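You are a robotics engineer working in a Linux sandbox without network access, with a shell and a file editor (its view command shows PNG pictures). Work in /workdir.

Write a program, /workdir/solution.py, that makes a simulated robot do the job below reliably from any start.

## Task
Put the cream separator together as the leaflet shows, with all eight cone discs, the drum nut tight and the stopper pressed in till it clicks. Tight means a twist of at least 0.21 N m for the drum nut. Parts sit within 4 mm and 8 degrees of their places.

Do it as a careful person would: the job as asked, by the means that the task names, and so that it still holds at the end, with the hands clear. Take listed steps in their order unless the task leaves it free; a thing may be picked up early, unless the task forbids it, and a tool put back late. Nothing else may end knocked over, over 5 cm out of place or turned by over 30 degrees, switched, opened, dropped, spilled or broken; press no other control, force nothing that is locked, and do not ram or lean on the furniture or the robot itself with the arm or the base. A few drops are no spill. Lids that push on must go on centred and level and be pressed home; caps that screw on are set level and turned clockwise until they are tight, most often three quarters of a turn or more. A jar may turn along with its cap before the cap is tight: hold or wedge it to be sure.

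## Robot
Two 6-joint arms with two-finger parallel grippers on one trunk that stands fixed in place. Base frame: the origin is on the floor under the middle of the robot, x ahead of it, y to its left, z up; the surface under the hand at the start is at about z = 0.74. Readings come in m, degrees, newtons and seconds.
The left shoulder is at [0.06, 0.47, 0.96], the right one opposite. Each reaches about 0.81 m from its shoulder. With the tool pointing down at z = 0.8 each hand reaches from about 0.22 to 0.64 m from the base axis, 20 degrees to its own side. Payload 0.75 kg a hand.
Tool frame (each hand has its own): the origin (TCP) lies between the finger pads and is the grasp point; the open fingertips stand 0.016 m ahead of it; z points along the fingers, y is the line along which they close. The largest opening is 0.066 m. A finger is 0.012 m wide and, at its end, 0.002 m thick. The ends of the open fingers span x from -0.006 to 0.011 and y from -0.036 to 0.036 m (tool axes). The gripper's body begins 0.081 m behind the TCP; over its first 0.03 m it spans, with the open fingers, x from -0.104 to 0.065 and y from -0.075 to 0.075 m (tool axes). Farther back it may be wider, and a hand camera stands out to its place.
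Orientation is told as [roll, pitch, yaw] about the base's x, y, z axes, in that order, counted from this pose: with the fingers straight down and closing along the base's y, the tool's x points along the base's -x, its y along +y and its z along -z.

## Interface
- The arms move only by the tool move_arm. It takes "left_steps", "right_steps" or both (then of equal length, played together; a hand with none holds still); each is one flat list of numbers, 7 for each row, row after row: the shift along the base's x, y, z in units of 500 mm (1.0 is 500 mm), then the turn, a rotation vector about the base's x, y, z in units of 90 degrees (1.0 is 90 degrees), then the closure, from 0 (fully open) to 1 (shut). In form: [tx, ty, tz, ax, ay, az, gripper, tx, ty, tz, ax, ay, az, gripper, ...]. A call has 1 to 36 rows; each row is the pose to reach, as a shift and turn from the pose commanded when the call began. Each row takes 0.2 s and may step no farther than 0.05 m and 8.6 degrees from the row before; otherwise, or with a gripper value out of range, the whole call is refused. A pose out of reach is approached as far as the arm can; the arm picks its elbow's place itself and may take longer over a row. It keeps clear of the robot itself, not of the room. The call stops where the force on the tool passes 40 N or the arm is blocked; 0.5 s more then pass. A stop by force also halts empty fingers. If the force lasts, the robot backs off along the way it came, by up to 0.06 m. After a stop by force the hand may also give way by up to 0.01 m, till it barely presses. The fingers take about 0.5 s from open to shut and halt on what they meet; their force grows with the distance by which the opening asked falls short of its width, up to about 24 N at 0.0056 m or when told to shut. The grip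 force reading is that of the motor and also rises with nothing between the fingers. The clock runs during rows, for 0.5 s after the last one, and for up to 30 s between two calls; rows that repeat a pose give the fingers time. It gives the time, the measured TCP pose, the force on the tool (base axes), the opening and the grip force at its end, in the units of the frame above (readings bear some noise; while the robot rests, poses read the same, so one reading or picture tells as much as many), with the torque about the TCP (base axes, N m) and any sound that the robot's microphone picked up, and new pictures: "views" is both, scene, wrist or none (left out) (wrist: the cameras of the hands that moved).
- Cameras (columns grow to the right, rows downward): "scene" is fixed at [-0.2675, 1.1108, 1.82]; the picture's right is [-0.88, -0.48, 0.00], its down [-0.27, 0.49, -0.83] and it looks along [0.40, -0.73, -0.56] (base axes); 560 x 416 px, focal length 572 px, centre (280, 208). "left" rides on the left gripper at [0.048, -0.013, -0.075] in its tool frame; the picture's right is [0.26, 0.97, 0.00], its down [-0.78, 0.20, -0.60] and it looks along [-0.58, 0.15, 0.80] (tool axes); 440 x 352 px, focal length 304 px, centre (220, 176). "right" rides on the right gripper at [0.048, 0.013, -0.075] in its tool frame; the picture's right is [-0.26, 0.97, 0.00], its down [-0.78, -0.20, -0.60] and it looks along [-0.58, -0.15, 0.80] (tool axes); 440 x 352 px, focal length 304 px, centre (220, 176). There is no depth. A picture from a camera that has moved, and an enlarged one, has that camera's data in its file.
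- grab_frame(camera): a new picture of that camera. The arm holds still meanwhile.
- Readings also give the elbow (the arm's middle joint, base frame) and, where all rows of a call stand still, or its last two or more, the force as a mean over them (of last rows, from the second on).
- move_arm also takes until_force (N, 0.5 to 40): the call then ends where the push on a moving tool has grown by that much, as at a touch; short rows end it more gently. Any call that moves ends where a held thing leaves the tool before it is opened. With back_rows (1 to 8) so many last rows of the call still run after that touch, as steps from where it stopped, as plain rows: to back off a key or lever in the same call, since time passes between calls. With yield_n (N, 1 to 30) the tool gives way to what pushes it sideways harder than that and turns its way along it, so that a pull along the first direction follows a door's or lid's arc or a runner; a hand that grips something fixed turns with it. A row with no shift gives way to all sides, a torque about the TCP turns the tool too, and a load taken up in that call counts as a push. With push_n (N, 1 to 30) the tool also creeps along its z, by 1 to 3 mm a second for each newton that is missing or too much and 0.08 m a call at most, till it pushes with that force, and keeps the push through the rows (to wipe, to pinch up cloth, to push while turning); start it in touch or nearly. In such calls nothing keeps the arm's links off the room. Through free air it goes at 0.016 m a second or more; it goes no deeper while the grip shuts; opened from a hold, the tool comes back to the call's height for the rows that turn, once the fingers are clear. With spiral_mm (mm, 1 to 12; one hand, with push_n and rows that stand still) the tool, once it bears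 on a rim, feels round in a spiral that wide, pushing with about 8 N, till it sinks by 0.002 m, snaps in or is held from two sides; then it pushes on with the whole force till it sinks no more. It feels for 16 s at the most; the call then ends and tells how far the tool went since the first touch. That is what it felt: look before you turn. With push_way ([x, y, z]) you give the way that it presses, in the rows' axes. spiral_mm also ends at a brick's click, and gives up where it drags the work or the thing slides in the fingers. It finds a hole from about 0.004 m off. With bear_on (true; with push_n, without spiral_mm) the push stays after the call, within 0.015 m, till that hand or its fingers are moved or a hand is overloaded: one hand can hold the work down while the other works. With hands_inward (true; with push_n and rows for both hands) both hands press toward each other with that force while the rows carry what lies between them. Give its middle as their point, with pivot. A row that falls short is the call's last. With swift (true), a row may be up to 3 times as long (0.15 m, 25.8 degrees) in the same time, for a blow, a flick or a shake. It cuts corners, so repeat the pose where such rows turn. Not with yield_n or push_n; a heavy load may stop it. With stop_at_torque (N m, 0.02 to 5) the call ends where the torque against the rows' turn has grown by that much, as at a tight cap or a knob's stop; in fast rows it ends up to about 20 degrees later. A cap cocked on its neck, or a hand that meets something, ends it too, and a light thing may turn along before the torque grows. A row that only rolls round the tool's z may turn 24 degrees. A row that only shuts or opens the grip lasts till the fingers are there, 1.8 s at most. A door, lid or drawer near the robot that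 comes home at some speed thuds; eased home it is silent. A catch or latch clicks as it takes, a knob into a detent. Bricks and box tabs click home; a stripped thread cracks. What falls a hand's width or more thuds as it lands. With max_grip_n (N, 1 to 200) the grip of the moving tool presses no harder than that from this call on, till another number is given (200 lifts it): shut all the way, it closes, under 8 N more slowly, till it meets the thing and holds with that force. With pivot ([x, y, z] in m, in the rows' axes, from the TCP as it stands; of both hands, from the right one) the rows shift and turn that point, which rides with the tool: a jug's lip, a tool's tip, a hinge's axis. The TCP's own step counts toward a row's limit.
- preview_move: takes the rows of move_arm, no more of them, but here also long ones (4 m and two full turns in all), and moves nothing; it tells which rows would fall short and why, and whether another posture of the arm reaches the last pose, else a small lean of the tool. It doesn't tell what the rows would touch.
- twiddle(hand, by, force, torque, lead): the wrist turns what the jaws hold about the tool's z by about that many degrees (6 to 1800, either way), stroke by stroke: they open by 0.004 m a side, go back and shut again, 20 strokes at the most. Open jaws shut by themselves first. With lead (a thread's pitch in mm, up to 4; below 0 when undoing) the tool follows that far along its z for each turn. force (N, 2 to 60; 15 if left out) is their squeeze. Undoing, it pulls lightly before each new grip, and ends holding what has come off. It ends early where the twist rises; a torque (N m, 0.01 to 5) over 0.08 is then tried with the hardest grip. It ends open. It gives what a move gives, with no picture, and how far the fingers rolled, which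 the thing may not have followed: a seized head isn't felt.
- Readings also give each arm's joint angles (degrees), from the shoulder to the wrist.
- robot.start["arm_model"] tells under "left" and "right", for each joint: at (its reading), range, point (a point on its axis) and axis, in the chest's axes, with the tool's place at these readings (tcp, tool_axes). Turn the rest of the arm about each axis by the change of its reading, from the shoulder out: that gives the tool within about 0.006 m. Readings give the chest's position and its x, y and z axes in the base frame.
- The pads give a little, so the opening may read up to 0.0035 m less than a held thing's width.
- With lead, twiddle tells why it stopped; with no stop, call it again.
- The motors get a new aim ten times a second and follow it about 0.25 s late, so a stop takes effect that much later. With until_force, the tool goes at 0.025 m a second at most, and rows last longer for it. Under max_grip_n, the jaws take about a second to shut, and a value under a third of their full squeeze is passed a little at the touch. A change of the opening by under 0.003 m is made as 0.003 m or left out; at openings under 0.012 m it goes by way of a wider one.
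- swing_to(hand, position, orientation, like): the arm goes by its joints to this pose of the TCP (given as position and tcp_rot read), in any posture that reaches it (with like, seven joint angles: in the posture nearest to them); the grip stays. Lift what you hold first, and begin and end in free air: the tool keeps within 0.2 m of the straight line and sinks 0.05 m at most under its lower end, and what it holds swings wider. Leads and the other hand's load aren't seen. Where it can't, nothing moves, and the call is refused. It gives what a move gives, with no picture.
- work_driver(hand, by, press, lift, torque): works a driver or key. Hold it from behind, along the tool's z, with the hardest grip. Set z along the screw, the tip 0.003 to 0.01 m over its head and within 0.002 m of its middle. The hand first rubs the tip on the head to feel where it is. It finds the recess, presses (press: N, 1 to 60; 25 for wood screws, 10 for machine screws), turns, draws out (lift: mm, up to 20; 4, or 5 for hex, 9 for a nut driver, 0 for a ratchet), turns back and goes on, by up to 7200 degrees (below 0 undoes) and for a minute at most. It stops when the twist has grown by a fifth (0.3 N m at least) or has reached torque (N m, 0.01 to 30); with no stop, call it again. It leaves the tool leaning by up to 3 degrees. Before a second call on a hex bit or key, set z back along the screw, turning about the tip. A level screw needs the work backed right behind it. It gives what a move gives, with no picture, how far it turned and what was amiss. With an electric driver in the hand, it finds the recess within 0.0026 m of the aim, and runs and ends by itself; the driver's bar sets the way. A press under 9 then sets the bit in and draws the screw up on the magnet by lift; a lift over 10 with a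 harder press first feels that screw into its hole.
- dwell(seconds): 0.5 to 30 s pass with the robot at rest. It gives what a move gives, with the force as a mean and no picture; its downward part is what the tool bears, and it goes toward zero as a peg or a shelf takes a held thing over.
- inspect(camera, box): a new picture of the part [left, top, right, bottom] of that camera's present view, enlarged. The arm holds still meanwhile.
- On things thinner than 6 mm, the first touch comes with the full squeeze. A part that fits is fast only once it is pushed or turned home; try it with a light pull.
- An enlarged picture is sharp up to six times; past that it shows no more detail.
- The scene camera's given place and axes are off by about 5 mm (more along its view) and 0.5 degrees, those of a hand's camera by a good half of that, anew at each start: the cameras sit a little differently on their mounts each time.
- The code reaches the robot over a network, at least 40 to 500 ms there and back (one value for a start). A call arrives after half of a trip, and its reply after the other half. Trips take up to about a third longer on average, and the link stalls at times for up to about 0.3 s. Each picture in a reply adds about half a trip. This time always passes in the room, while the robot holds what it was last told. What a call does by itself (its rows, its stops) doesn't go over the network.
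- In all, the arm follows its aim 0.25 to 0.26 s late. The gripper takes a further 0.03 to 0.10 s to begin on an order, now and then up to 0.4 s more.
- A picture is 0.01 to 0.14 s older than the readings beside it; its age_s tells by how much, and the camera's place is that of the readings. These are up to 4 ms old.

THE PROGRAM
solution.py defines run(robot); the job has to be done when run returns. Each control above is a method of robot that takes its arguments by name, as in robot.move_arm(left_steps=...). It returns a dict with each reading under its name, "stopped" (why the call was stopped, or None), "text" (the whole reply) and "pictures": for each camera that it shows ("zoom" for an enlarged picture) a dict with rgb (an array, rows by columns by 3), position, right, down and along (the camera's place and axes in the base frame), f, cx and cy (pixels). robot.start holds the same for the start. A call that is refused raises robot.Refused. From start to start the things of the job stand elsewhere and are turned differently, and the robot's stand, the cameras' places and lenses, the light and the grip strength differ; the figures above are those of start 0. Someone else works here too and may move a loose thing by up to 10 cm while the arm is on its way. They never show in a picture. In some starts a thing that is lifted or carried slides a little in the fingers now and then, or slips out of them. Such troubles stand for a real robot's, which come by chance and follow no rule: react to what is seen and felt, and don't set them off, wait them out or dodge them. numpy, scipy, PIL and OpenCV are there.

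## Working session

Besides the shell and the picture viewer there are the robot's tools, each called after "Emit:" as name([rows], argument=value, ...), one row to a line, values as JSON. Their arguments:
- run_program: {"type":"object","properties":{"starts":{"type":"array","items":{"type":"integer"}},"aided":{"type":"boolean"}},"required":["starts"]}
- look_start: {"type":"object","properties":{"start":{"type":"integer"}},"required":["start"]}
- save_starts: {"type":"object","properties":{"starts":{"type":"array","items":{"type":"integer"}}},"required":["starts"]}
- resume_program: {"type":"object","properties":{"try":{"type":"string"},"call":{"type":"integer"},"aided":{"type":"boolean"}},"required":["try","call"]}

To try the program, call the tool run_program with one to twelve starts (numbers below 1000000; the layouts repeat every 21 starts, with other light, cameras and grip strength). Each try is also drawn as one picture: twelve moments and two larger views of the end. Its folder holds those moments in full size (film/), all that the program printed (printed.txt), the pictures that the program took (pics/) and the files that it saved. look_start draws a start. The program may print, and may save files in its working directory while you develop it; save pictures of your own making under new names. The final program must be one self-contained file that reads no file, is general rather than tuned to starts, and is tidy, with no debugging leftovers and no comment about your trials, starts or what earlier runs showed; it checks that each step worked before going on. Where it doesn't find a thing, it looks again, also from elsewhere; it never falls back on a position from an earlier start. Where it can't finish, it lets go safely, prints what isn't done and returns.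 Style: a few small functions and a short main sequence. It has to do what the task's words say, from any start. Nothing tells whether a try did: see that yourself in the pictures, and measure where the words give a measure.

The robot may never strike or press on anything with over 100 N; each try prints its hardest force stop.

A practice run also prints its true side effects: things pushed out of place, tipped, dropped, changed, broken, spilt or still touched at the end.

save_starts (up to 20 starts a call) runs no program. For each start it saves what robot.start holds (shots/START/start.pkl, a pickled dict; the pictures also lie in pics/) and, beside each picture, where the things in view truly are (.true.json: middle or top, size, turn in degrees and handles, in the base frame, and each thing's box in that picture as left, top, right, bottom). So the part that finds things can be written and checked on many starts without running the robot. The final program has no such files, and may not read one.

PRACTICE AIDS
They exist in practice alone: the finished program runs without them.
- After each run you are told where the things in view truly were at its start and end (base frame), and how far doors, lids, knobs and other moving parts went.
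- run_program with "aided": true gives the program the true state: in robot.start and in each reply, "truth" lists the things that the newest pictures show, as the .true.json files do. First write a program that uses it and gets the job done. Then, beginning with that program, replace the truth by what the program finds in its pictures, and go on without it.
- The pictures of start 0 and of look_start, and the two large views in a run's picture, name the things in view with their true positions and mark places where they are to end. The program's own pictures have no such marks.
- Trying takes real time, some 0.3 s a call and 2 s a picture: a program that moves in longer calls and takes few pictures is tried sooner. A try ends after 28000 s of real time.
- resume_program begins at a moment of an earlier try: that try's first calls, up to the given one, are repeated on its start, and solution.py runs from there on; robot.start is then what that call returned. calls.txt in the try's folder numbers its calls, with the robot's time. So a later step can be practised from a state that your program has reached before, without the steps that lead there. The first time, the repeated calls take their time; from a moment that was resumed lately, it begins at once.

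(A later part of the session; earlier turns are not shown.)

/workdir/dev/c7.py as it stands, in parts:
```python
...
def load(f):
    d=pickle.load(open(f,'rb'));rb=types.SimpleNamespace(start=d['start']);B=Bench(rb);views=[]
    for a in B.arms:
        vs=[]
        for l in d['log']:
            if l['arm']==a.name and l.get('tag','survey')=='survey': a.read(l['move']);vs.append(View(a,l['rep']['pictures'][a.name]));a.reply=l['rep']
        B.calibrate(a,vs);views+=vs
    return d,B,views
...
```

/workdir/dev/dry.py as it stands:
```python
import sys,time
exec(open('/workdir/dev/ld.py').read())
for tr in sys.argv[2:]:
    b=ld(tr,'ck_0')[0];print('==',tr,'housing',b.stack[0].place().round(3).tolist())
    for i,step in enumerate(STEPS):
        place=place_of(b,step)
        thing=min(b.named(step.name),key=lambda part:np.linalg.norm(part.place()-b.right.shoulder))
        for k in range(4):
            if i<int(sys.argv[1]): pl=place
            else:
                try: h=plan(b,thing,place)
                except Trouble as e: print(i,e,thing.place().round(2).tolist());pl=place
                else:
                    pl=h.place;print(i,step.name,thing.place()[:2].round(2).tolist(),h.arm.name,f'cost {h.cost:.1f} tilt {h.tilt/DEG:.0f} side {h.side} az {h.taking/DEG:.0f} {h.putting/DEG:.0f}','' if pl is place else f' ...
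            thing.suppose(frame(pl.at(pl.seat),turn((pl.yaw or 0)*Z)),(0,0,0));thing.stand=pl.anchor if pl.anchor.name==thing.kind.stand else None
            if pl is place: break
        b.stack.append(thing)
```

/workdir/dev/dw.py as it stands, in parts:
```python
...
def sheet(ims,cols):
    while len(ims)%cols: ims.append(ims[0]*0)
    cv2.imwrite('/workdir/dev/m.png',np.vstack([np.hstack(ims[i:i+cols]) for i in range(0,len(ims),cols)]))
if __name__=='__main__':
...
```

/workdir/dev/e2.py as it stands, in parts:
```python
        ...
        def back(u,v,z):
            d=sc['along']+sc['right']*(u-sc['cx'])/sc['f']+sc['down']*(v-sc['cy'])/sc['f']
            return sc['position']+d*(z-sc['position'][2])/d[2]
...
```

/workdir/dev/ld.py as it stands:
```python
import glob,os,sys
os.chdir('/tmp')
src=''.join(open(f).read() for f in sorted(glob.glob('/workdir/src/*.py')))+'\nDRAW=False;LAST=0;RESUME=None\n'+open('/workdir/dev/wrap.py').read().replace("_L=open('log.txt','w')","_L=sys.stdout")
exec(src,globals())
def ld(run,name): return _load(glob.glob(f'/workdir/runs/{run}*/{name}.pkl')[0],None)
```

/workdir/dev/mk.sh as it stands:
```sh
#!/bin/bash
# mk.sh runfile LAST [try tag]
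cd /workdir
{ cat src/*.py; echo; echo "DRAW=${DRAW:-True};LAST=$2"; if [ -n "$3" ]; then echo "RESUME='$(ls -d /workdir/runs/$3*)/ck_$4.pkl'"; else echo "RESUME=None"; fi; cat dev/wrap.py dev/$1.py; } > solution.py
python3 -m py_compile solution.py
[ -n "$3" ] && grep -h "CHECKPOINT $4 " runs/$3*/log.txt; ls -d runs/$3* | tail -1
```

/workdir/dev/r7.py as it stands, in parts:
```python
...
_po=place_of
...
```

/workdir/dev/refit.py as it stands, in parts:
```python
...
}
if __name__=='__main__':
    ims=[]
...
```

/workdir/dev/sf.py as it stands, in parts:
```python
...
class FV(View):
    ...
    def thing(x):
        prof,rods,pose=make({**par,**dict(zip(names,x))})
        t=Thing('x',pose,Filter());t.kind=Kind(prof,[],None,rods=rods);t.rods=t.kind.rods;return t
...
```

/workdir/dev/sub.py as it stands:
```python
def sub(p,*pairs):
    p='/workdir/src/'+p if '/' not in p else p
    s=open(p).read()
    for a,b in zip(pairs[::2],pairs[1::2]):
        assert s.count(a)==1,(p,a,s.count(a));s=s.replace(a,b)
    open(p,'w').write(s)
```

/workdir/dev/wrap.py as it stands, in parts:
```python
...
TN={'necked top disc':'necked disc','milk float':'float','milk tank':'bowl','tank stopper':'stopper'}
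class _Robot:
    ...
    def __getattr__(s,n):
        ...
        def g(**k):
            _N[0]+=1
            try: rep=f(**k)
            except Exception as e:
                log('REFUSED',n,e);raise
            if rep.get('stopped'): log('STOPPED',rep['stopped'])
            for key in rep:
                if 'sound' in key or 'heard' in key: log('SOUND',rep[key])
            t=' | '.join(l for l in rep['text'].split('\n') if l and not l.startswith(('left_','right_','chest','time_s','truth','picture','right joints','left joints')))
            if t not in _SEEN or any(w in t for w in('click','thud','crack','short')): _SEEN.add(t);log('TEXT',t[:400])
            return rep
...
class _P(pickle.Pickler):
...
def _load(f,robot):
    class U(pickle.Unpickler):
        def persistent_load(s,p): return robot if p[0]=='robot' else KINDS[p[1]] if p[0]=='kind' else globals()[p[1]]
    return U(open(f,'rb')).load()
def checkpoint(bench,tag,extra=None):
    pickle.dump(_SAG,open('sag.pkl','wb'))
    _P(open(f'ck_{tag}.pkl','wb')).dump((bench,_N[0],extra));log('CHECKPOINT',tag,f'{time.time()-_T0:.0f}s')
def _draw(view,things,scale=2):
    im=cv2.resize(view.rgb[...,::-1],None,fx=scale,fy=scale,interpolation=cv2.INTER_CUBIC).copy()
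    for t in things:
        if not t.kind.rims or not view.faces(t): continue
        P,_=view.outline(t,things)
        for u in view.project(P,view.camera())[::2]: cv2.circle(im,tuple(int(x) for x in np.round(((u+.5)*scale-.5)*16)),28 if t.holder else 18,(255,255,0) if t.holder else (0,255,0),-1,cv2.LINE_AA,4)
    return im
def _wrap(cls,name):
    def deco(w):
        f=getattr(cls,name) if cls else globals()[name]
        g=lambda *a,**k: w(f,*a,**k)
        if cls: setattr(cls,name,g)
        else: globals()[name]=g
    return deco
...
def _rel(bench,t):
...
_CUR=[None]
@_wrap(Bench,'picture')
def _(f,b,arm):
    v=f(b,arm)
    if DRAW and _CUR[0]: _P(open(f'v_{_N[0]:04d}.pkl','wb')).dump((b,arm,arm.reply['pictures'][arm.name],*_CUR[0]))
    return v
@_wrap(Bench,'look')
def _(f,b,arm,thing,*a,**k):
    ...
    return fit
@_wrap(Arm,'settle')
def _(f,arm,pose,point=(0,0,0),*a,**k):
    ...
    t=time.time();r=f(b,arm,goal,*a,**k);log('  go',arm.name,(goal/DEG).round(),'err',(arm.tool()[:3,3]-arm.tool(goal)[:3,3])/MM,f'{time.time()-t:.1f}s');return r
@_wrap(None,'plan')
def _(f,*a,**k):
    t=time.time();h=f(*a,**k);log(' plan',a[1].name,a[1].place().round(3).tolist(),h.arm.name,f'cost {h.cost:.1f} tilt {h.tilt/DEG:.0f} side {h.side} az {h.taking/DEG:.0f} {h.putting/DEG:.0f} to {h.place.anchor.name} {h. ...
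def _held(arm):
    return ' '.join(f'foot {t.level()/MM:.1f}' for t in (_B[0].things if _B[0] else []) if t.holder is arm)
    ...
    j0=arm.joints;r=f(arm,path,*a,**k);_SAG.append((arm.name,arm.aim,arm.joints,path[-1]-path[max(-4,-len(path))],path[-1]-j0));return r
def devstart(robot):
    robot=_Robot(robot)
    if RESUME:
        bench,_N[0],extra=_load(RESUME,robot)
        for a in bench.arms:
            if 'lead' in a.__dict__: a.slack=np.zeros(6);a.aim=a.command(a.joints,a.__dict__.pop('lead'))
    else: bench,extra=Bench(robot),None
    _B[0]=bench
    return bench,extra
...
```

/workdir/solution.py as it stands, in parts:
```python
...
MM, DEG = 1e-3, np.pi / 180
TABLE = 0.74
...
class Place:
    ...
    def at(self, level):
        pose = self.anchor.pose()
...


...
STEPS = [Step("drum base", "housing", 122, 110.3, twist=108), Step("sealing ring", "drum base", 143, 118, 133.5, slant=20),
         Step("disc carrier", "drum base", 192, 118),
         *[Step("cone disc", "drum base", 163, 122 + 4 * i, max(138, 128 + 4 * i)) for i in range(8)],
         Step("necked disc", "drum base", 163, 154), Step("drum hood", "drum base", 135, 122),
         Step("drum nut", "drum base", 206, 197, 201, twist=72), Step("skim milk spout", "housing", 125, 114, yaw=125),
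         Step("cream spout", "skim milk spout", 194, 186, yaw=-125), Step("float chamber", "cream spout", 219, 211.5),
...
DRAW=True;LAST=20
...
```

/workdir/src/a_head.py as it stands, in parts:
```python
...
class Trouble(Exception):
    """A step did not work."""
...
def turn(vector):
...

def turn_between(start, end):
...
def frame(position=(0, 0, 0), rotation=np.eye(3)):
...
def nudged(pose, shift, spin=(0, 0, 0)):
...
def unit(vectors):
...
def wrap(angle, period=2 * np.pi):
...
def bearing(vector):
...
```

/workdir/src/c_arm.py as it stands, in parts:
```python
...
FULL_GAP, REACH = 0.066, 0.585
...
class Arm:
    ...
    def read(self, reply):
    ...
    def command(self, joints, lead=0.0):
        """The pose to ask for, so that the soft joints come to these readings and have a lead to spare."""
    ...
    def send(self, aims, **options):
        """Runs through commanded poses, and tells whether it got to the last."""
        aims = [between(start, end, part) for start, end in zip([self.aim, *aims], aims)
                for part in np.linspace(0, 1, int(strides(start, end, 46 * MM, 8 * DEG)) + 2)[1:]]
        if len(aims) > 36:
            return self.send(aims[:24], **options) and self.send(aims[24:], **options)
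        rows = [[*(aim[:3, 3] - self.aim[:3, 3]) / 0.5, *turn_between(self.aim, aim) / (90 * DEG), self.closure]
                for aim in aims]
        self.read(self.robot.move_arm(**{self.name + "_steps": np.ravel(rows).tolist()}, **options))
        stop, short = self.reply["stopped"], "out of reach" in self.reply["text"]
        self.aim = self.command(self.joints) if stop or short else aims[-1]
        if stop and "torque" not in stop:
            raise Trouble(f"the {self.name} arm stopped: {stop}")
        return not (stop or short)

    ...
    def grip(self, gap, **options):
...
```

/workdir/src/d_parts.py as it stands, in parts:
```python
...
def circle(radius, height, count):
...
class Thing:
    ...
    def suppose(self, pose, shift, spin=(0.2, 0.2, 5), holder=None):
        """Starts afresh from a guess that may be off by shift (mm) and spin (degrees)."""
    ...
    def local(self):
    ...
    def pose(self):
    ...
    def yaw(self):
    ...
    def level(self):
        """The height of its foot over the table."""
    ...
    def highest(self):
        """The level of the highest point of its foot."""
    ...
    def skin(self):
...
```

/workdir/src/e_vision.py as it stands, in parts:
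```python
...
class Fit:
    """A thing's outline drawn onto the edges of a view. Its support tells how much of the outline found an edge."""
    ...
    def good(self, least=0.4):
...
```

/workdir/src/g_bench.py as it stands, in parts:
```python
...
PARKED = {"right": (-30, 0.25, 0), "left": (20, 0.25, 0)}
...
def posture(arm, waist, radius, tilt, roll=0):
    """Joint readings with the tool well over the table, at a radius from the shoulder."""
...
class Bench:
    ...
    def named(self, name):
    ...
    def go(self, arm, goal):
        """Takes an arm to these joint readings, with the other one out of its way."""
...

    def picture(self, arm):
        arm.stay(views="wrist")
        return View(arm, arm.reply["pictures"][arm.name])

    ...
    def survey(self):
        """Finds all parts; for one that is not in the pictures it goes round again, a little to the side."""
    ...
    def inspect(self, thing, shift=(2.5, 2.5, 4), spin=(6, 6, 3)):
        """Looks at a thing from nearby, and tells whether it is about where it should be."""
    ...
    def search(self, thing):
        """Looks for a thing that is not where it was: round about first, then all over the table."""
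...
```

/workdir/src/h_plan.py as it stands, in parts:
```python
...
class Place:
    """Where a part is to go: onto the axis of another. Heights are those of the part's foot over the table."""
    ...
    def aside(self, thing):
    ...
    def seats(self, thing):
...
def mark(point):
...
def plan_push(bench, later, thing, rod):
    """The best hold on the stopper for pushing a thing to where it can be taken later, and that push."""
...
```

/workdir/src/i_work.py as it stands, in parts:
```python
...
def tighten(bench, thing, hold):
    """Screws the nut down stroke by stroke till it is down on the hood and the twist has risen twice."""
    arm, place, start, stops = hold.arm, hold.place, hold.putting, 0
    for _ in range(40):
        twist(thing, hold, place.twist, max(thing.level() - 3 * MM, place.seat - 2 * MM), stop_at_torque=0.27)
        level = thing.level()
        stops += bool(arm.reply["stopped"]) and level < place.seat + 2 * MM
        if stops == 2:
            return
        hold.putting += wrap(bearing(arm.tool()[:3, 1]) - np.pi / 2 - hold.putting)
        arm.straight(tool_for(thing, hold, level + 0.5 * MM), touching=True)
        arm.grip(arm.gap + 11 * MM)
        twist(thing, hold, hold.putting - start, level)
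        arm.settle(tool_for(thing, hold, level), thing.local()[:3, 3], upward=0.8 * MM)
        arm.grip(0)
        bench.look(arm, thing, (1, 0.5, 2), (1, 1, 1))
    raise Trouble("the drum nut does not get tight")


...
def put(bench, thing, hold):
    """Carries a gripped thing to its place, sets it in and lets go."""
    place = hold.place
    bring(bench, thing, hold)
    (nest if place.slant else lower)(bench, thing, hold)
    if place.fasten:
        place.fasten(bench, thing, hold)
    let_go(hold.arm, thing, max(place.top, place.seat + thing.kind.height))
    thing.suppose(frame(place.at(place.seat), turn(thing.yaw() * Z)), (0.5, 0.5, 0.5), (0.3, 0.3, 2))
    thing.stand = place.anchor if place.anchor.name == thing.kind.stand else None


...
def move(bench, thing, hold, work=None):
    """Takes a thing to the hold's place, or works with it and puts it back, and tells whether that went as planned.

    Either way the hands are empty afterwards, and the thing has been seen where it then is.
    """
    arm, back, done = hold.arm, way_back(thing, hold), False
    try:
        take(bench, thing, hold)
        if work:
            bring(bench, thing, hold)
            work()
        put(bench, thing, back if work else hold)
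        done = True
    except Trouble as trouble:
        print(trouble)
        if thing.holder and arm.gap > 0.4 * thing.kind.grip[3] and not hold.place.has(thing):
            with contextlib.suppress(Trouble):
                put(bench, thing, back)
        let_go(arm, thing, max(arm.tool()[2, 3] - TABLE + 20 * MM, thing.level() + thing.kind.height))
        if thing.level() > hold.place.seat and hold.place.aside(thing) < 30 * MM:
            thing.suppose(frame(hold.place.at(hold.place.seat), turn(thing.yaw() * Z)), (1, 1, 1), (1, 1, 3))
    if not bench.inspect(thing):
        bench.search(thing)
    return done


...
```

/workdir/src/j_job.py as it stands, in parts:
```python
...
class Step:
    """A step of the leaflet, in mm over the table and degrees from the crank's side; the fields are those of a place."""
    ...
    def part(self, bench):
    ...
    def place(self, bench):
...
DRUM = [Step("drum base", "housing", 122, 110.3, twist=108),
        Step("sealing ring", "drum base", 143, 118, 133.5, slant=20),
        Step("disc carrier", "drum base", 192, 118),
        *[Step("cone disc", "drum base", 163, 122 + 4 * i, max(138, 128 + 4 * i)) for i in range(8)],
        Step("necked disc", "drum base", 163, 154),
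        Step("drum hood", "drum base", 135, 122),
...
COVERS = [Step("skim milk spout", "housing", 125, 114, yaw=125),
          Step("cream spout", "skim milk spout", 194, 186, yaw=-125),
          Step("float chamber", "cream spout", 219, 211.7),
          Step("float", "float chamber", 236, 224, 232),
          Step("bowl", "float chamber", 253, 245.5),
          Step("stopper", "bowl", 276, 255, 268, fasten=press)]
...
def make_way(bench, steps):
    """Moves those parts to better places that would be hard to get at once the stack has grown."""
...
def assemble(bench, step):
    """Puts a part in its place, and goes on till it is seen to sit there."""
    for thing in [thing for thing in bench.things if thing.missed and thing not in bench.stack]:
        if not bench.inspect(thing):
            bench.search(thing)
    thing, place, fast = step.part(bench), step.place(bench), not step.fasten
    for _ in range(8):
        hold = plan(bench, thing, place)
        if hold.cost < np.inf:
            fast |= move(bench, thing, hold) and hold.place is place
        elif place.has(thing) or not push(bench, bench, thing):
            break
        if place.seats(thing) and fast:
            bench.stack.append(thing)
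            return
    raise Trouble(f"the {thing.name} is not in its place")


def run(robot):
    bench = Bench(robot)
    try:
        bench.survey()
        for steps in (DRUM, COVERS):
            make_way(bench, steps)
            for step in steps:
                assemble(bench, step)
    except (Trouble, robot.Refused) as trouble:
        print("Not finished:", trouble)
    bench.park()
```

```bash
cd /workdir && python3 - <<'E'
exec(open('dev/sub.py').read())
sub('i_work.py','''        if thing.level() > hold.place.seat and hold.place.aside(thing) < 30 * MM:
            thing.suppose(frame(hold.place.at(hold.place.seat), turn(thing.yaw() * Z)), (1, 1, 1), (1, 1, 3))
    if not bench.inspect(thing):
        bench.search(thing)
    return done
''','''        below = [place for place in (hold.place, back.place) if place.aside(thing) < 30 * MM]
        expect(thing, [*below, Place(mark(thing.place()), 0)][0])
    seat = thing.level()
    if not bench.inspect(thing) or (thing.level() < seat - 2.3 * MM and not done):
        bench.search(thing)
    return done
''','''    thing.suppose(frame(place.at(place.seat), turn(thing.yaw() * Z)), (0.5, 0.5, 0.5), (0.3, 0.3, 2))
    thing.stand = place.anchor if place.anchor.name == thing.kind.stand else None
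''','''    expect(thing, place)


def expect(thing, place):
    thing.suppose(frame(place.at(place.seat), turn(thing.yaw() * Z)), (0.5, 0.5, 0.5), (0.3, 0.3, 2))
    thing.stand = place.anchor if place.anchor.name == thing.kind.stand else None
''','''    arm, place, start, stops = hold.arm, hold.place, hold.putting, 0
''','''    arm, place, start, stops, down = hold.arm, hold.place, hold.putting, 0, 0
''','''        if stops == 2:
''','''        down += level < place.seat + 1 * MM
        if stops == 2 or down == 14:
''','''till it is down on the hood and the twist has risen twice."""''','''till, down on the hood, it stops the hand twice or the fingers only slip."""''',
'for _ in range(40):','for _ in range(50):')
sub('j_job.py','''        elif place.has(thing) or not push(bench, bench, thing):
            break
        if place.seats(thing) and fast:
''','''        elif not place.has(thing) and not push(bench, bench, thing):
            break
        if fast and (place.seats(thing) or place.has(thing) and hold.cost == np.inf):
''','''    except (Trouble, robot.Refused) as trouble:''','''    except Trouble as trouble:''')
sub('c_arm.py','''        self.read(self.robot.move_arm(**{self.name + "_steps": np.ravel(rows).tolist()}, **options))
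''','''        try:
            self.read(self.robot.move_arm(**{self.name + "_steps": np.ravel(rows).tolist()}, **options))
        except self.robot.Refused as refusal:
            raise Trouble(f"a move was refused: {refusal}") from None
''')
sub('g_bench.py','''    def picture(self, arm):''','''    def park(self):
        """Opens the hands and takes them away from the work."""
        for arm in self.arms:
            with contextlib.suppress(Trouble):
                arm.grip(FULL_GAP)
                self.go(arm, posture(arm, *PARKED[arm.name]))

    def picture(self, arm):''')
s=open('dev/wrap.py').read()
a=s.index("@_wrap(Bench,'look')");b=s.index("@_wrap(Arm,'settle')")
s=s[:a]+'''_LV=[None]
@_wrap(Bench,'look')
def _(f,b,arm,thing,*a,**k):
    _VIEWS.clear();_CUR[0]=(thing,a);p0=thing.local();ok=f(b,arm,thing,*a,**k);_CUR[0]=None;view=_LV[0];fit=Fit(view,thing,b.things)
    ch=np.concatenate([thing.local()[:3,3]-p0[:3,3],turn_between(p0,thing.local())])
    log('  look',arm.name[0],'held' if thing.holder else 'free','' if ok else 'BAD',f'sup {fit.support:.2f}/{fit.size:.0f} ch',(ch*[1e3,1e3,1e3,57,57,57]).round(1),_rel(b,thing),'|',' '.join(f'{t.name.split()[-1][:4]}:{x.support:.2f}/{x.size:.0f}/{x.surprise:.0f}' for t,x in _VIEWS if x.size>100 and not x.good(.5)))
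    tr=arm.reply.get('truth')
    if tr:
        c=[t for t in tr if TN.get(t['name'],t['name'])==thing.name]
        if c:
            t=min(c,key=lambda t:np.linalg.norm(t['centre']-thing.place()-thing.kind.height/2*Z));log('     truth',t['centre'],t['foot_top_z'],'yaw',t['yaw'],'tilt',t['tilt'],'est',(thing.place()+thing.pose()[:3,2]*thing.kind.height/2).round(4).tolist(),round(thing.yaw()/DEG))
    if DRAW: cv2.imwrite(f'look_{_N[0]:04d}.jpg',_draw(view,b.things),[1,88])
    return ok
def print(*a,**k):
    if k.get('file') or _L is sys.stdout: return __import__('builtins').print(*a,**k)
    log('TROUBLE',*a)
@_wrap(Bench,'search')
def _(f,b,t): log(' SEARCH',t.name,t.place().round(3).tolist());r=f(b,t);log(' FOUND',t.name,t.place().round(3).tolist());return r
@_wrap(Bench,'likeness')
def _(f,b,t,place,*a):
    r=f(b,t,place,*a)
    if b.stack and r>.2: log('  likeness',place.round(3).tolist(),round(r,2))
    return r
@_wrap(None,'move')
def _(f,b,t,h,*a):
    log(' MOVE',t.name,t.place().round(3).tolist(),h.arm.name,f'cost {h.cost:.1f} tilt {h.tilt/DEG:.0f} side {h.side} az {h.taking/DEG:.0f} {h.putting/DEG:.0f} to {h.place.anchor.name} {h.place.anchor.place()[:2].round(3).tolist()}');r=f(b,t,h,*a)
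    log(' MOVED',r,_rel(b,t),f'yaw {(t.yaw()-b.stack[0].yaw())/DEG:.0f} aside {h.place.aside(t)/MM:.1f} over {(t.highest()-h.place.seat)/MM:.1f}');return r
'''+s[b:]
s=s.replace("    v=f(b,arm)\n    if DRAW and _CUR","    v=f(b,arm);_LV[0]=v\n    if DRAW and _CUR")
a=s.index("@_wrap(None,'plan')");b=s.index("def _held");s=s[:a]+s[b:]
s=s.replace("def _(f,b,arm):\n    vs=f(b,arm);","def _(f,b,arm,*a):\n    vs=f(b,arm,*a);")
s=s.replace("for a in bench.arms:\n            if 'lead' in a.__dict__: a.slack=np.zeros(6);a.aim=a.command(a.joints,a.__dict__.pop('lead'))","pass")
s=s.replace("    return U(open(f,'rb')).load()","    r=U(open(f,'rb')).load()\n    for t in r[0].things: t.__dict__.setdefault('missed',False)\n    return r")
s=s.replace("def devstart(robot):","STEPS=DRUM+COVERS\ndef devstart(robot):")
s=s.replace("            if rep.get('stopped')","            if k.get('push_n'): log('PUSH',k['push_n'],rep['right_position'],rep['right_ft_force'],rep['right_finger_gap'],[t['foot_top_z'] for t in rep.get('truth',[]) if 'stopper' in t['name']])\n            if rep.get('stopped')")
open('dev/wrap.py','w').write(s)
open('dev/r1.py','w').write('''def run(robot):
    bench,first=devstart(robot)
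    try:
        if first is None:
            bench.survey();first=FIRST
            for t in bench.things: log(t.name,t.place().round(4).tolist(),round(bearing(t.pose()[:3,0])/DEG))
        for i in range(first,LAST):
            checkpoint(bench,i,i);log('STEP',i,STEPS[i].name)
            if i in (0,14): make_way(bench,COVERS if i else DRUM)
            assemble(bench,STEPS[i])
        checkpoint(bench,LAST,LAST);log('ALL DONE')
    except Trouble as e: log('GAVE UP',e)
    bench.park()
''')
open('dev/r7.py','w').write('''_po=Step.place
def _pl(s,bench):
    p=_po(s,bench);p.top=max(p.top,0.209);return p
Step.place=_pl
'''+open('dev/r1.py').read())
open('dev/dry.py','w').write('''exec(open('/workdir/dev/ld.py').read())
log=lambda *a:0
def move(b,t,h,work=None):
    if work: return
    if h.place.anchor not in b.stack or h.cost>4: print('  ',t.name,t.place()[:2].round(2).tolist(),h.arm.name,f'cost {h.cost:.1f} tilt {h.tilt/DEG:.0f} az {h.taking/DEG:.0f} {h.putting/DEG:.0f} to {h.place.anchor.name}',h.place.anchor.place()[:2].round(2).tolist()) if t.name!='cone disc' else 0
    t.suppose(frame((0,0,0),turn((h.place.yaw or 0)*Z)),(0,0,0));expect(t,h.place);return True
def push(b,later,t):
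    t0=time.time();h,way=plan_push(b,later,t,b.named('stopper')[0])
    if way is None or h.cost==np.inf: print('   NO PUSH',t.name);return False
    print('   push',t.name,t.place()[:2].round(2).tolist(),(way[:2]/MM).round(),f'cost {h.cost:.1f} tilt {h.tilt/DEG:.0f} az {h.taking/DEG:.0f} {h.putting/DEG:.0f} {time.time()-t0:.0f}s');t.suppose(nudged(t.pose(),way-7*MM*unit(way)),(0,0,0));return True
for tr in sys.argv[1:]:
    b=ld(tr,'ck_0')[0];t0=time.time();print('==',tr,'housing',b.stack[0].place().round(3).tolist(),flush=True)
    for steps in (DRUM,COVERS):
        make_way(b,steps)
        for s in steps:
            try: assemble(b,s)
            except Trouble as e: print('   FAIL',e);t=s.part(b);expect(t,s.place(b));b.stack.append(t)
''')
E
sed -i 's/echo "DRAW=${DRAW:-True};LAST=$2"/echo "DRAW=${DRAW:-True};LAST=$2;FIRST=${FIRST:-0}"/' dev/mk.sh
(python3 dev/dry.py 023_start3 028_start{23,26,27,28,29,31,32} > /tmp/dry1.txt 2>&1 &); python3 dev/dry.py 023_start4 029_start{33..40} > /tmp/dry2.txt 2>&1; cat /tmp/dry1.txt /tmp/dry2.txt
```

```text
== 023_start3 housing [0.522, -0.147, 0.74]
   NO PUSH drum nut
   disc carrier [0.52, 0.26] left cost 4.9 tilt 20 az 276 288 to mark [0.34, -0.11]
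   necked disc [0.63, 0.17] left cost 5.1 tilt 30 az 288 324 to mark [0.34, -0.11]
   drum hood [0.52, 0.15] left cost 4.1 tilt 20 az 336 288 to mark [0.34, -0.11]
   NO PUSH drum nut
   FAIL the drum nut is not in its place
   float [0.53, 0.02] left cost 5.7 tilt 30 az 288 324 to mark [0.34, -0.11]
== 028_start23 housing [0.478, -0.055, 0.74]
   push drum nut [0.64, -0.15] [-41.  -9.] cost 8.1 tilt -40 az 240 240 4s
   drum nut [0.6, -0.16] right cost 6.1 tilt 20 az 336 72 to drum base [0.48, -0.05]
   NO PUSH float
   FAIL the float is not in its place
== 028_start26 housing [0.522, -0.199, 0.74]
   necked disc [0.61, 0.08] left cost 4.7 tilt 30 az 312 288 to mark [0.34, -0.13]
   drum hood [0.53, 0.24] left cost 4.1 tilt 10 az 336 324 to mark [0.48, 0.05]
   drum nut [0.59, -0.31] right cost 4.8 tilt -30 az 240 300 to drum base [0.52, -0.2]
== 028_start27 housing [0.472, -0.147, 0.74]
   push disc carrier [0.59, -0.08] [-7. 67.] cost 6.1 tilt -30 az 300 204 5s
   disc carrier [0.58, -0.02] left cost 6.7 tilt 45 az 312 240 to mark [0.28, -0.11]
   drum hood [0.44, 0.19] left cost 4.0 tilt 10 az 312 252 to mark [0.28, -0.09]
   float [0.59, 0.08] left cost 5.5 tilt 20 az 324 288 to mark [0.3, -0.09]
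== 028_start28 housing [0.471, -0.252, 0.74]
   necked disc [0.44, 0.26] left cost 4.9 tilt -20 az 336 96 to mark [0.32, -0.13]
   drum nut [0.61, 0.03] left cost 7.0 tilt 38 az 324 276 to mark [0.46, -0.05]
   float [0.6, -0.14] right cost 6.3 tilt -30 az 156 300 to mark [0.42, 0.01]
== 028_start29 housing [0.473, -0.149, 0.74]
   necked disc [0.56, 0.01] right cost 4.0 tilt 45 az 12 336 to drum base [0.47, -0.15]
   float [0.6, 0.13] left cost 5.5 tilt -20 az 120 84 to mark [0.28, -0.11]
== 028_start31 housing [0.471, -0.045, 0.74]
   NO PUSH drum nut
   NO PUSH drum nut
   FAIL the drum nut is not in its place
== 028_start32 housing [0.473, -0.353, 0.74]
   sealing ring [0.28, -0.45] right cost 4.0 tilt 20 az 216 336 to drum base [0.47, -0.35]
== 023_start4 housing [0.469, -0.249, 0.74]
   drum hood [0.58, 0.19] left cost 3.9 tilt 10 az 336 324 to mark [0.42, 0.05]
== 029_start33 housing [0.524, -0.208, 0.74]
   push drum nut [0.69, -0.15] [-33.  58.] cost 16.1 tilt 38 az 324 24 3s
   push drum nut [0.66, -0.1] [-54.  39.] cost 11.6 tilt 45 az 312 12 3s
   disc carrier [0.62, 0.08] left cost 5.3 tilt 30 az 324 288 to mark [0.34, -0.15]
   drum hood [0.53, 0.25] left cost 4.2 tilt 20 az 324 264 to mark [0.28, -0.13]
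   drum nut [0.61, -0.06] right cost 4.6 tilt 38 az 12 12 to drum base [0.52, -0.21]
   float [0.72, -0.28] right cost 8.9 tilt 38 az 0 156 to mark [0.28, -0.13]
== 029_start34 housing [0.471, -0.354, 0.74]
   float [0.6, -0.32] right cost 8.3 tilt 30 az 276 84 to mark [0.54, -0.07]
== 029_start35 housing [0.477, -0.248, 0.74]
   push drum nut [0.73, -0.24] [-34. -25.] cost 5.0 tilt -48 az 240 216 7s
   drum hood [0.56, 0.17] left cost 4.2 tilt 20 az 324 312 to mark [0.5, -0.01]
   push float [0.6, -0.17] [-33.  58.] cost 6.0 tilt -20 az 288 264 8s
   float [0.57, -0.12] right cost 6.6 tilt 30 az 336 12 to mark [0.5, -0.01]
== 029_start36 housing [0.524, -0.303, 0.74]
   push drum nut [0.68, -0.31] [-7. 67.] cost 9.5 tilt -20 az 240 180 2s
   drum nut [0.68, -0.25] right cost 9.8 tilt 20 az 0 24 to mark [0.48, -0.15]
   disc carrier [0.55, 0.04] left cost 7.2 tilt -40 az 96 96 to mark [0.28, -0.21]
   necked disc [0.53, 0.14] left cost 6.0 tilt 10 az 336 312 to mark [0.5, 0.05]
   NO PUSH float
   NO PUSH float
   FAIL the float is not in its place
== 029_start37 housing [0.53, -0.198, 0.74]
   disc carrier [0.7, -0.2] right cost 11.8 tilt 38 az 36 48 to mark [0.52, -0.75]
   necked disc [0.53, 0.12] left cost 4.5 tilt 20 az 276 288 to mark [0.34, -0.11]
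   float [0.62, 0.12] left cost 5.3 tilt 30 az 324 336 to mark [0.34, -0.11]
== 029_start38 housing [0.526, -0.203, 0.74]
   push necked disc [0.69, -0.14] [-33.  58.] cost 11.8 tilt 45 az 48 36 2s
   necked disc [0.66, -0.09] right cost 11.5 tilt 38 az 24 264 to mark [0.28, -0.17]
   disc carrier [0.63, 0.03] left cost 6.1 tilt 45 az 324 348 to mark [0.36, -0.09]
   drum hood [0.54, 0.19] left cost 4.1 tilt 20 az 336 276 to mark [0.3, -0.13]
   float [0.63, 0.18] left cost 5.1 tilt 30 az 336 288 to mark [0.34, -0.13]
== 029_start39 housing [0.474, -0.047, 0.74]
   necked disc [0.67, -0.08] right cost 4.4 tilt 45 az 36 84 to drum base [0.47, -0.05]
== 029_start40 housing [0.475, -0.253, 0.74]
   necked disc [0.57, 0.05] right cost 5.0 tilt 50 az 48 312 to drum base [0.47, -0.25]
   drum hood [0.51, 0.17] left cost 4.0 tilt 20 az 336 312 to mark [0.46, -0.01]
   float [0.56, -0.15] right cost 8.9 tilt -20 az 132 12 to mark [0.28, -0.17]
```

```bash
cd /workdir && cat > dev/top.py <<'E'
exec(open('/workdir/dev/ld.py').read())
def top(b,title=''):
    im=np.full((1000,620,3),255,np.uint8);px=lambda p:(int((p[0]-.15)*1000),int((.3-p[1])*1000))
    for t in b.things:
        for p in t.skin(): cv2.circle(im,px(p),1,(int(255-min(p[2]-TABLE,.125)*2000),100,int(min(p[2]-TABLE,.125)*2000)),-1)
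        if t.kind.paint and t.name!='cone disc': cv2.putText(im,t.name.split()[-1],px(t.place()),0,.55,(0,0,0),2)
    for a in b.arms:
        for r in (650,720): cv2.circle(im,px(a.shoulder),r,(0,180,0),1)
    cv2.putText(im,title,(5,20),0,.7,(0,0,0),2);return im[60:880,60:]
if __name__=='__main__': cv2.imwrite('/workdir/dev/m.png',np.hstack([top(ld(tr,'ck_0')[0],tr) for tr in sys.argv[1:]]))
E
python3 dev/top.py 023_start3 028_start31 029_start36
```

```text
(no output)
```

View /workdir/dev/m.png

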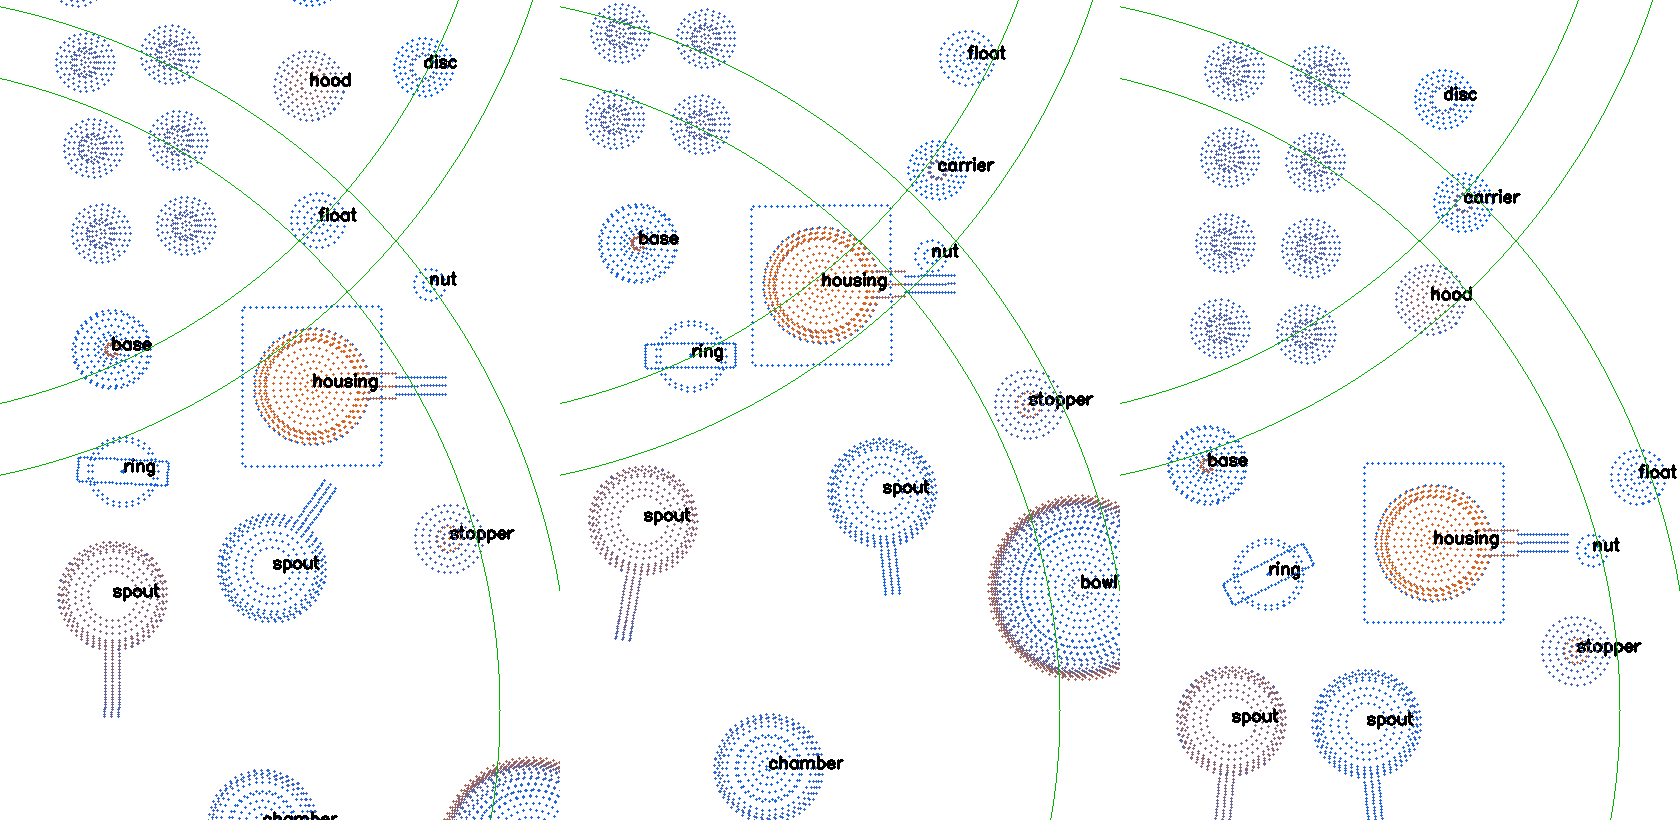

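```bash
cd /workdir && FIRST=14 DRAW=True dev/mk.sh r7 20 >/dev/null
```

```text
(no output)
```

Emit:
run_program(starts=[0,4,29], aided=true)

```text
start 0: the program ran to its end; ended at 1222 s after 607 calls; force stops 1, the hardest at 40 N; side effects: sep holder tipped; picture: runs/033_start0/film.png
truly, at the start (base frame, m): drum base middle [0.257, -0.197, 0.787], turned -101.0 degrees; sealing ring middle [0.329, -0.301, 0.754], turned -83.0 degrees; disc carrier middle [0.436, -0.054, 0.769], turned -20.0 degrees; cone disc middle [0.239, 0.172, 0.771], turned -88.0 degrees; cone disc middle [0.243, 0.086, 0.771], turned -88.0 degrees; cone disc middle [0.246, 0.0, 0.771], turned -88.0 degrees; cone disc middle [0.25, -0.086, 0.771], turned -88.0 degrees; cone disc middle [0.325, 0.175, 0.771], turned -88.0 degrees; cone disc middle [0.329, 0.089, 0.771], turned -88.0 degrees; cone disc middle [0.332, 0.003, 0.771], turned -88.0 degrees; cone disc middle [0.336, -0.083, 0.771], turned -88.0 degrees; necked top disc middle [0.615, -0.008, 0.759], turned -7.0 degrees; drum hood middle [0.486, 0.125, 0.777], turned -179.0 degrees; skim milk spout middle [0.352, -0.483, 0.779], turned 139.0 degrees; cream spout middle [0.707, -0.306, 0.756], turned 31.0 degrees; float chamber middle [0.38, -0.819, 0.76], turned -28.0 degrees
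truly, at the end (base frame, m): drum base middle [0.257, -0.197, 0.787], turned -101.0 degrees; sealing ring middle [0.329, -0.301, 0.754], turned -83.0 degrees; disc carrier middle [0.454, -0.039, 0.769], turned -23.0 degrees; cone disc middle [0.239, 0.172, 0.771], turned -88.0 degrees; cone disc middle [0.243, 0.086, 0.771], turned -88.0 degrees; cone disc middle [0.245, 0.001, 0.771], turned -91.0 degrees; cone disc middle [0.325, 0.175, 0.771], turned -88.0 degrees; cone disc middle [0.329, 0.089, 0.771], turned -88.0 degrees; cone disc middle [0.332, 0.006, 0.771], turned -86.0 degrees; necked top disc middle [0.615, -0.008, 0.759], turned -7.0 degrees; drum hood middle [0.486, 0.125, 0.777], turned -179.0 degrees; skim milk spout middle [0.466, -0.13, 0.812], turned -71.0 degrees; cream spout middle [0.402, -0.108, 0.823], turned -136.0 degrees; float chamber middle [0.393, -0.084, 0.792], turned 30.0 degrees; milk float middle [0.365, -0.057, 0.777], turned -28.0 degrees; milk tank middle [0.306, -0.05, 0.834], turned 83.0 degrees

start 4: the program ran to its end; ended at 786 s after 542 calls; force stops 1, the hardest at 40 N; side effects: none; picture: runs/033_start4/film.png
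truly, at the start (base frame, m): drum base middle [0.311, -0.202, 0.787], turned 31.0 degrees; sealing ring middle [0.33, -0.334, 0.754], turned -89.0 degrees; disc carrier middle [0.597, -0.036, 0.769], turned 110.0 degrees; cone disc middle [0.262, 0.218, 0.771], turned -94.0 degrees; cone disc middle [0.256, 0.132, 0.771], turned -94.0 degrees; cone disc middle [0.25, 0.046, 0.771], turned -94.0 degrees; cone disc middle [0.244, -0.039, 0.771], turned -94.0 degrees; cone disc middle [0.348, 0.212, 0.771], turned -94.0 degrees; cone disc middle [0.342, 0.126, 0.771], turned -94.0 degrees; cone disc middle [0.336, 0.04, 0.771], turned -94.0 degrees; cone disc middle [0.33, -0.046, 0.771], turned -94.0 degrees; necked top disc middle [0.637, -0.193, 0.759], turned 158.0 degrees; drum hood middle [0.581, 0.193, 0.777], turned 161.0 degrees; skim milk spout middle [0.284, -0.502, 0.779], turned -80.0 degrees; cream spout middle [0.481, -0.45, 0.756], turned -62.0 degrees; float chamber middle [0.404, -0.785, 0.76], turned 153.0 degrees
truly, at the end (base frame, m): drum base middle [0.311, -0.202, 0.787], turned 31.0 degrees; sealing ring middle [0.33, -0.334, 0.754], turned -89.0 degrees; disc carrier middle [0.597, -0.036, 0.769], turned 110.0 degrees; cone disc middle [0.262, 0.218, 0.771], turned -94.0 degrees; cone disc middle [0.256, 0.132, 0.771], turned -94.0 degrees; cone disc middle [0.25, 0.046, 0.771], turned -94.0 degrees; cone disc middle [0.244, -0.039, 0.771], turned -94.0 degrees; cone disc middle [0.348, 0.212, 0.771], turned -94.0 degrees; cone disc middle [0.342, 0.126, 0.771], turned -94.0 degrees; cone disc middle [0.336, 0.04, 0.771], turned -94.0 degrees; cone disc middle [0.33, -0.046, 0.771], turned -94.0 degrees; drum hood middle [0.581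, 0.193, 0.777], turned 161.0 degrees; skim milk spout middle [0.451, -0.22, 0.893], turned 126.0 degrees; cream spout middle [0.459, -0.272, 0.942], turned -121.0 degrees; float chamber middle [0.473, -0.248, 0.972], turned -159.0 degrees; milk float middle [0.474, -0.249, 0.973], turned 55.0 degrees

start 29: the program ran to its end; ended at 855 s after 428 calls; force stops 1, the hardest at 66 N; side effects: none; picture: runs/033_start29/film.png
truly, at the start (base frame, m): drum base middle [0.315, -0.116, 0.787], turned -99.0 degrees; sealing ring middle [0.271, -0.215, 0.754], turned -88.0 degrees; disc carrier middle [0.632, -0.179, 0.769], turned -62.0 degrees; cone disc middle [0.248, 0.249, 0.771], turned -89.0 degrees; cone disc middle [0.249, 0.163, 0.771], turned -89.0 degrees; cone disc middle [0.251, 0.077, 0.771], turned -89.0 degrees; cone disc middle [0.334, 0.251, 0.771], turned -89.0 degrees; cone disc middle [0.335, 0.165, 0.771], turned -89.0 degrees; cone disc middle [0.337, 0.079, 0.771], turned -89.0 degrees; cone disc middle [0.339, -0.007, 0.771], turned -89.0 degrees; necked top disc middle [0.556, 0.006, 0.759], turned -94.0 degrees; drum hood middle [0.487, 0.137, 0.777], turned -108.0 degrees; skim milk spout middle [0.278, -0.362, 0.779], turned -91.0 degrees; cream spout middle [0.435, -0.373, 0.756], turned -82.0 degrees; float chamber middle [0.39, -0.578, 0.76], turned -34.0 degrees; milk float middle [0.599, 0.128, 0.749], turned -141.0 degrees
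truly, at the end (base frame, m): drum base middle [0.315, -0.116, 0.787], turned -99.0 degrees; sealing ring middle [0.271, -0.215, 0.754], turned -88.0 degrees; disc carrier middle [0.632, -0.179, 0.769], turned -62.0 degrees; cone disc middle [0.247, 0.249, 0.771], turned -89.0 degrees; cone disc middle [0.249, 0.163, 0.771], turned -89.0 degrees; cone disc middle [0.251, 0.077, 0.771], turned -89.0 degrees; cone disc middle [0.253, -0.009, 0.771], turned -89.0 degrees; cone disc middle [0.334, 0.251, 0.775], turned -86.0 degrees; cone disc middle [0.335, 0.165, 0.771], turned -89.0 degrees; cone disc middle [0.337, 0.079, 0.771], turned -89.0 degrees; cone disc middle [0.339, -0.006, 0.771], turned -89.0 degrees; necked top disc middle [0.618, 0.02, 0.759], turned -87.0 degrees; drum hood middle [0.487, 0.137, 0.777], turned -108.0 degrees; skim milk spout middle [0.502, -0.055, 0.787], turned -160.0 degrees; cream spout middle [0.536, 0.031, 0.781], turned 24.0 degrees; float chamber middle [0.412, 0.272, 0.766], turned 118.0 degrees
```

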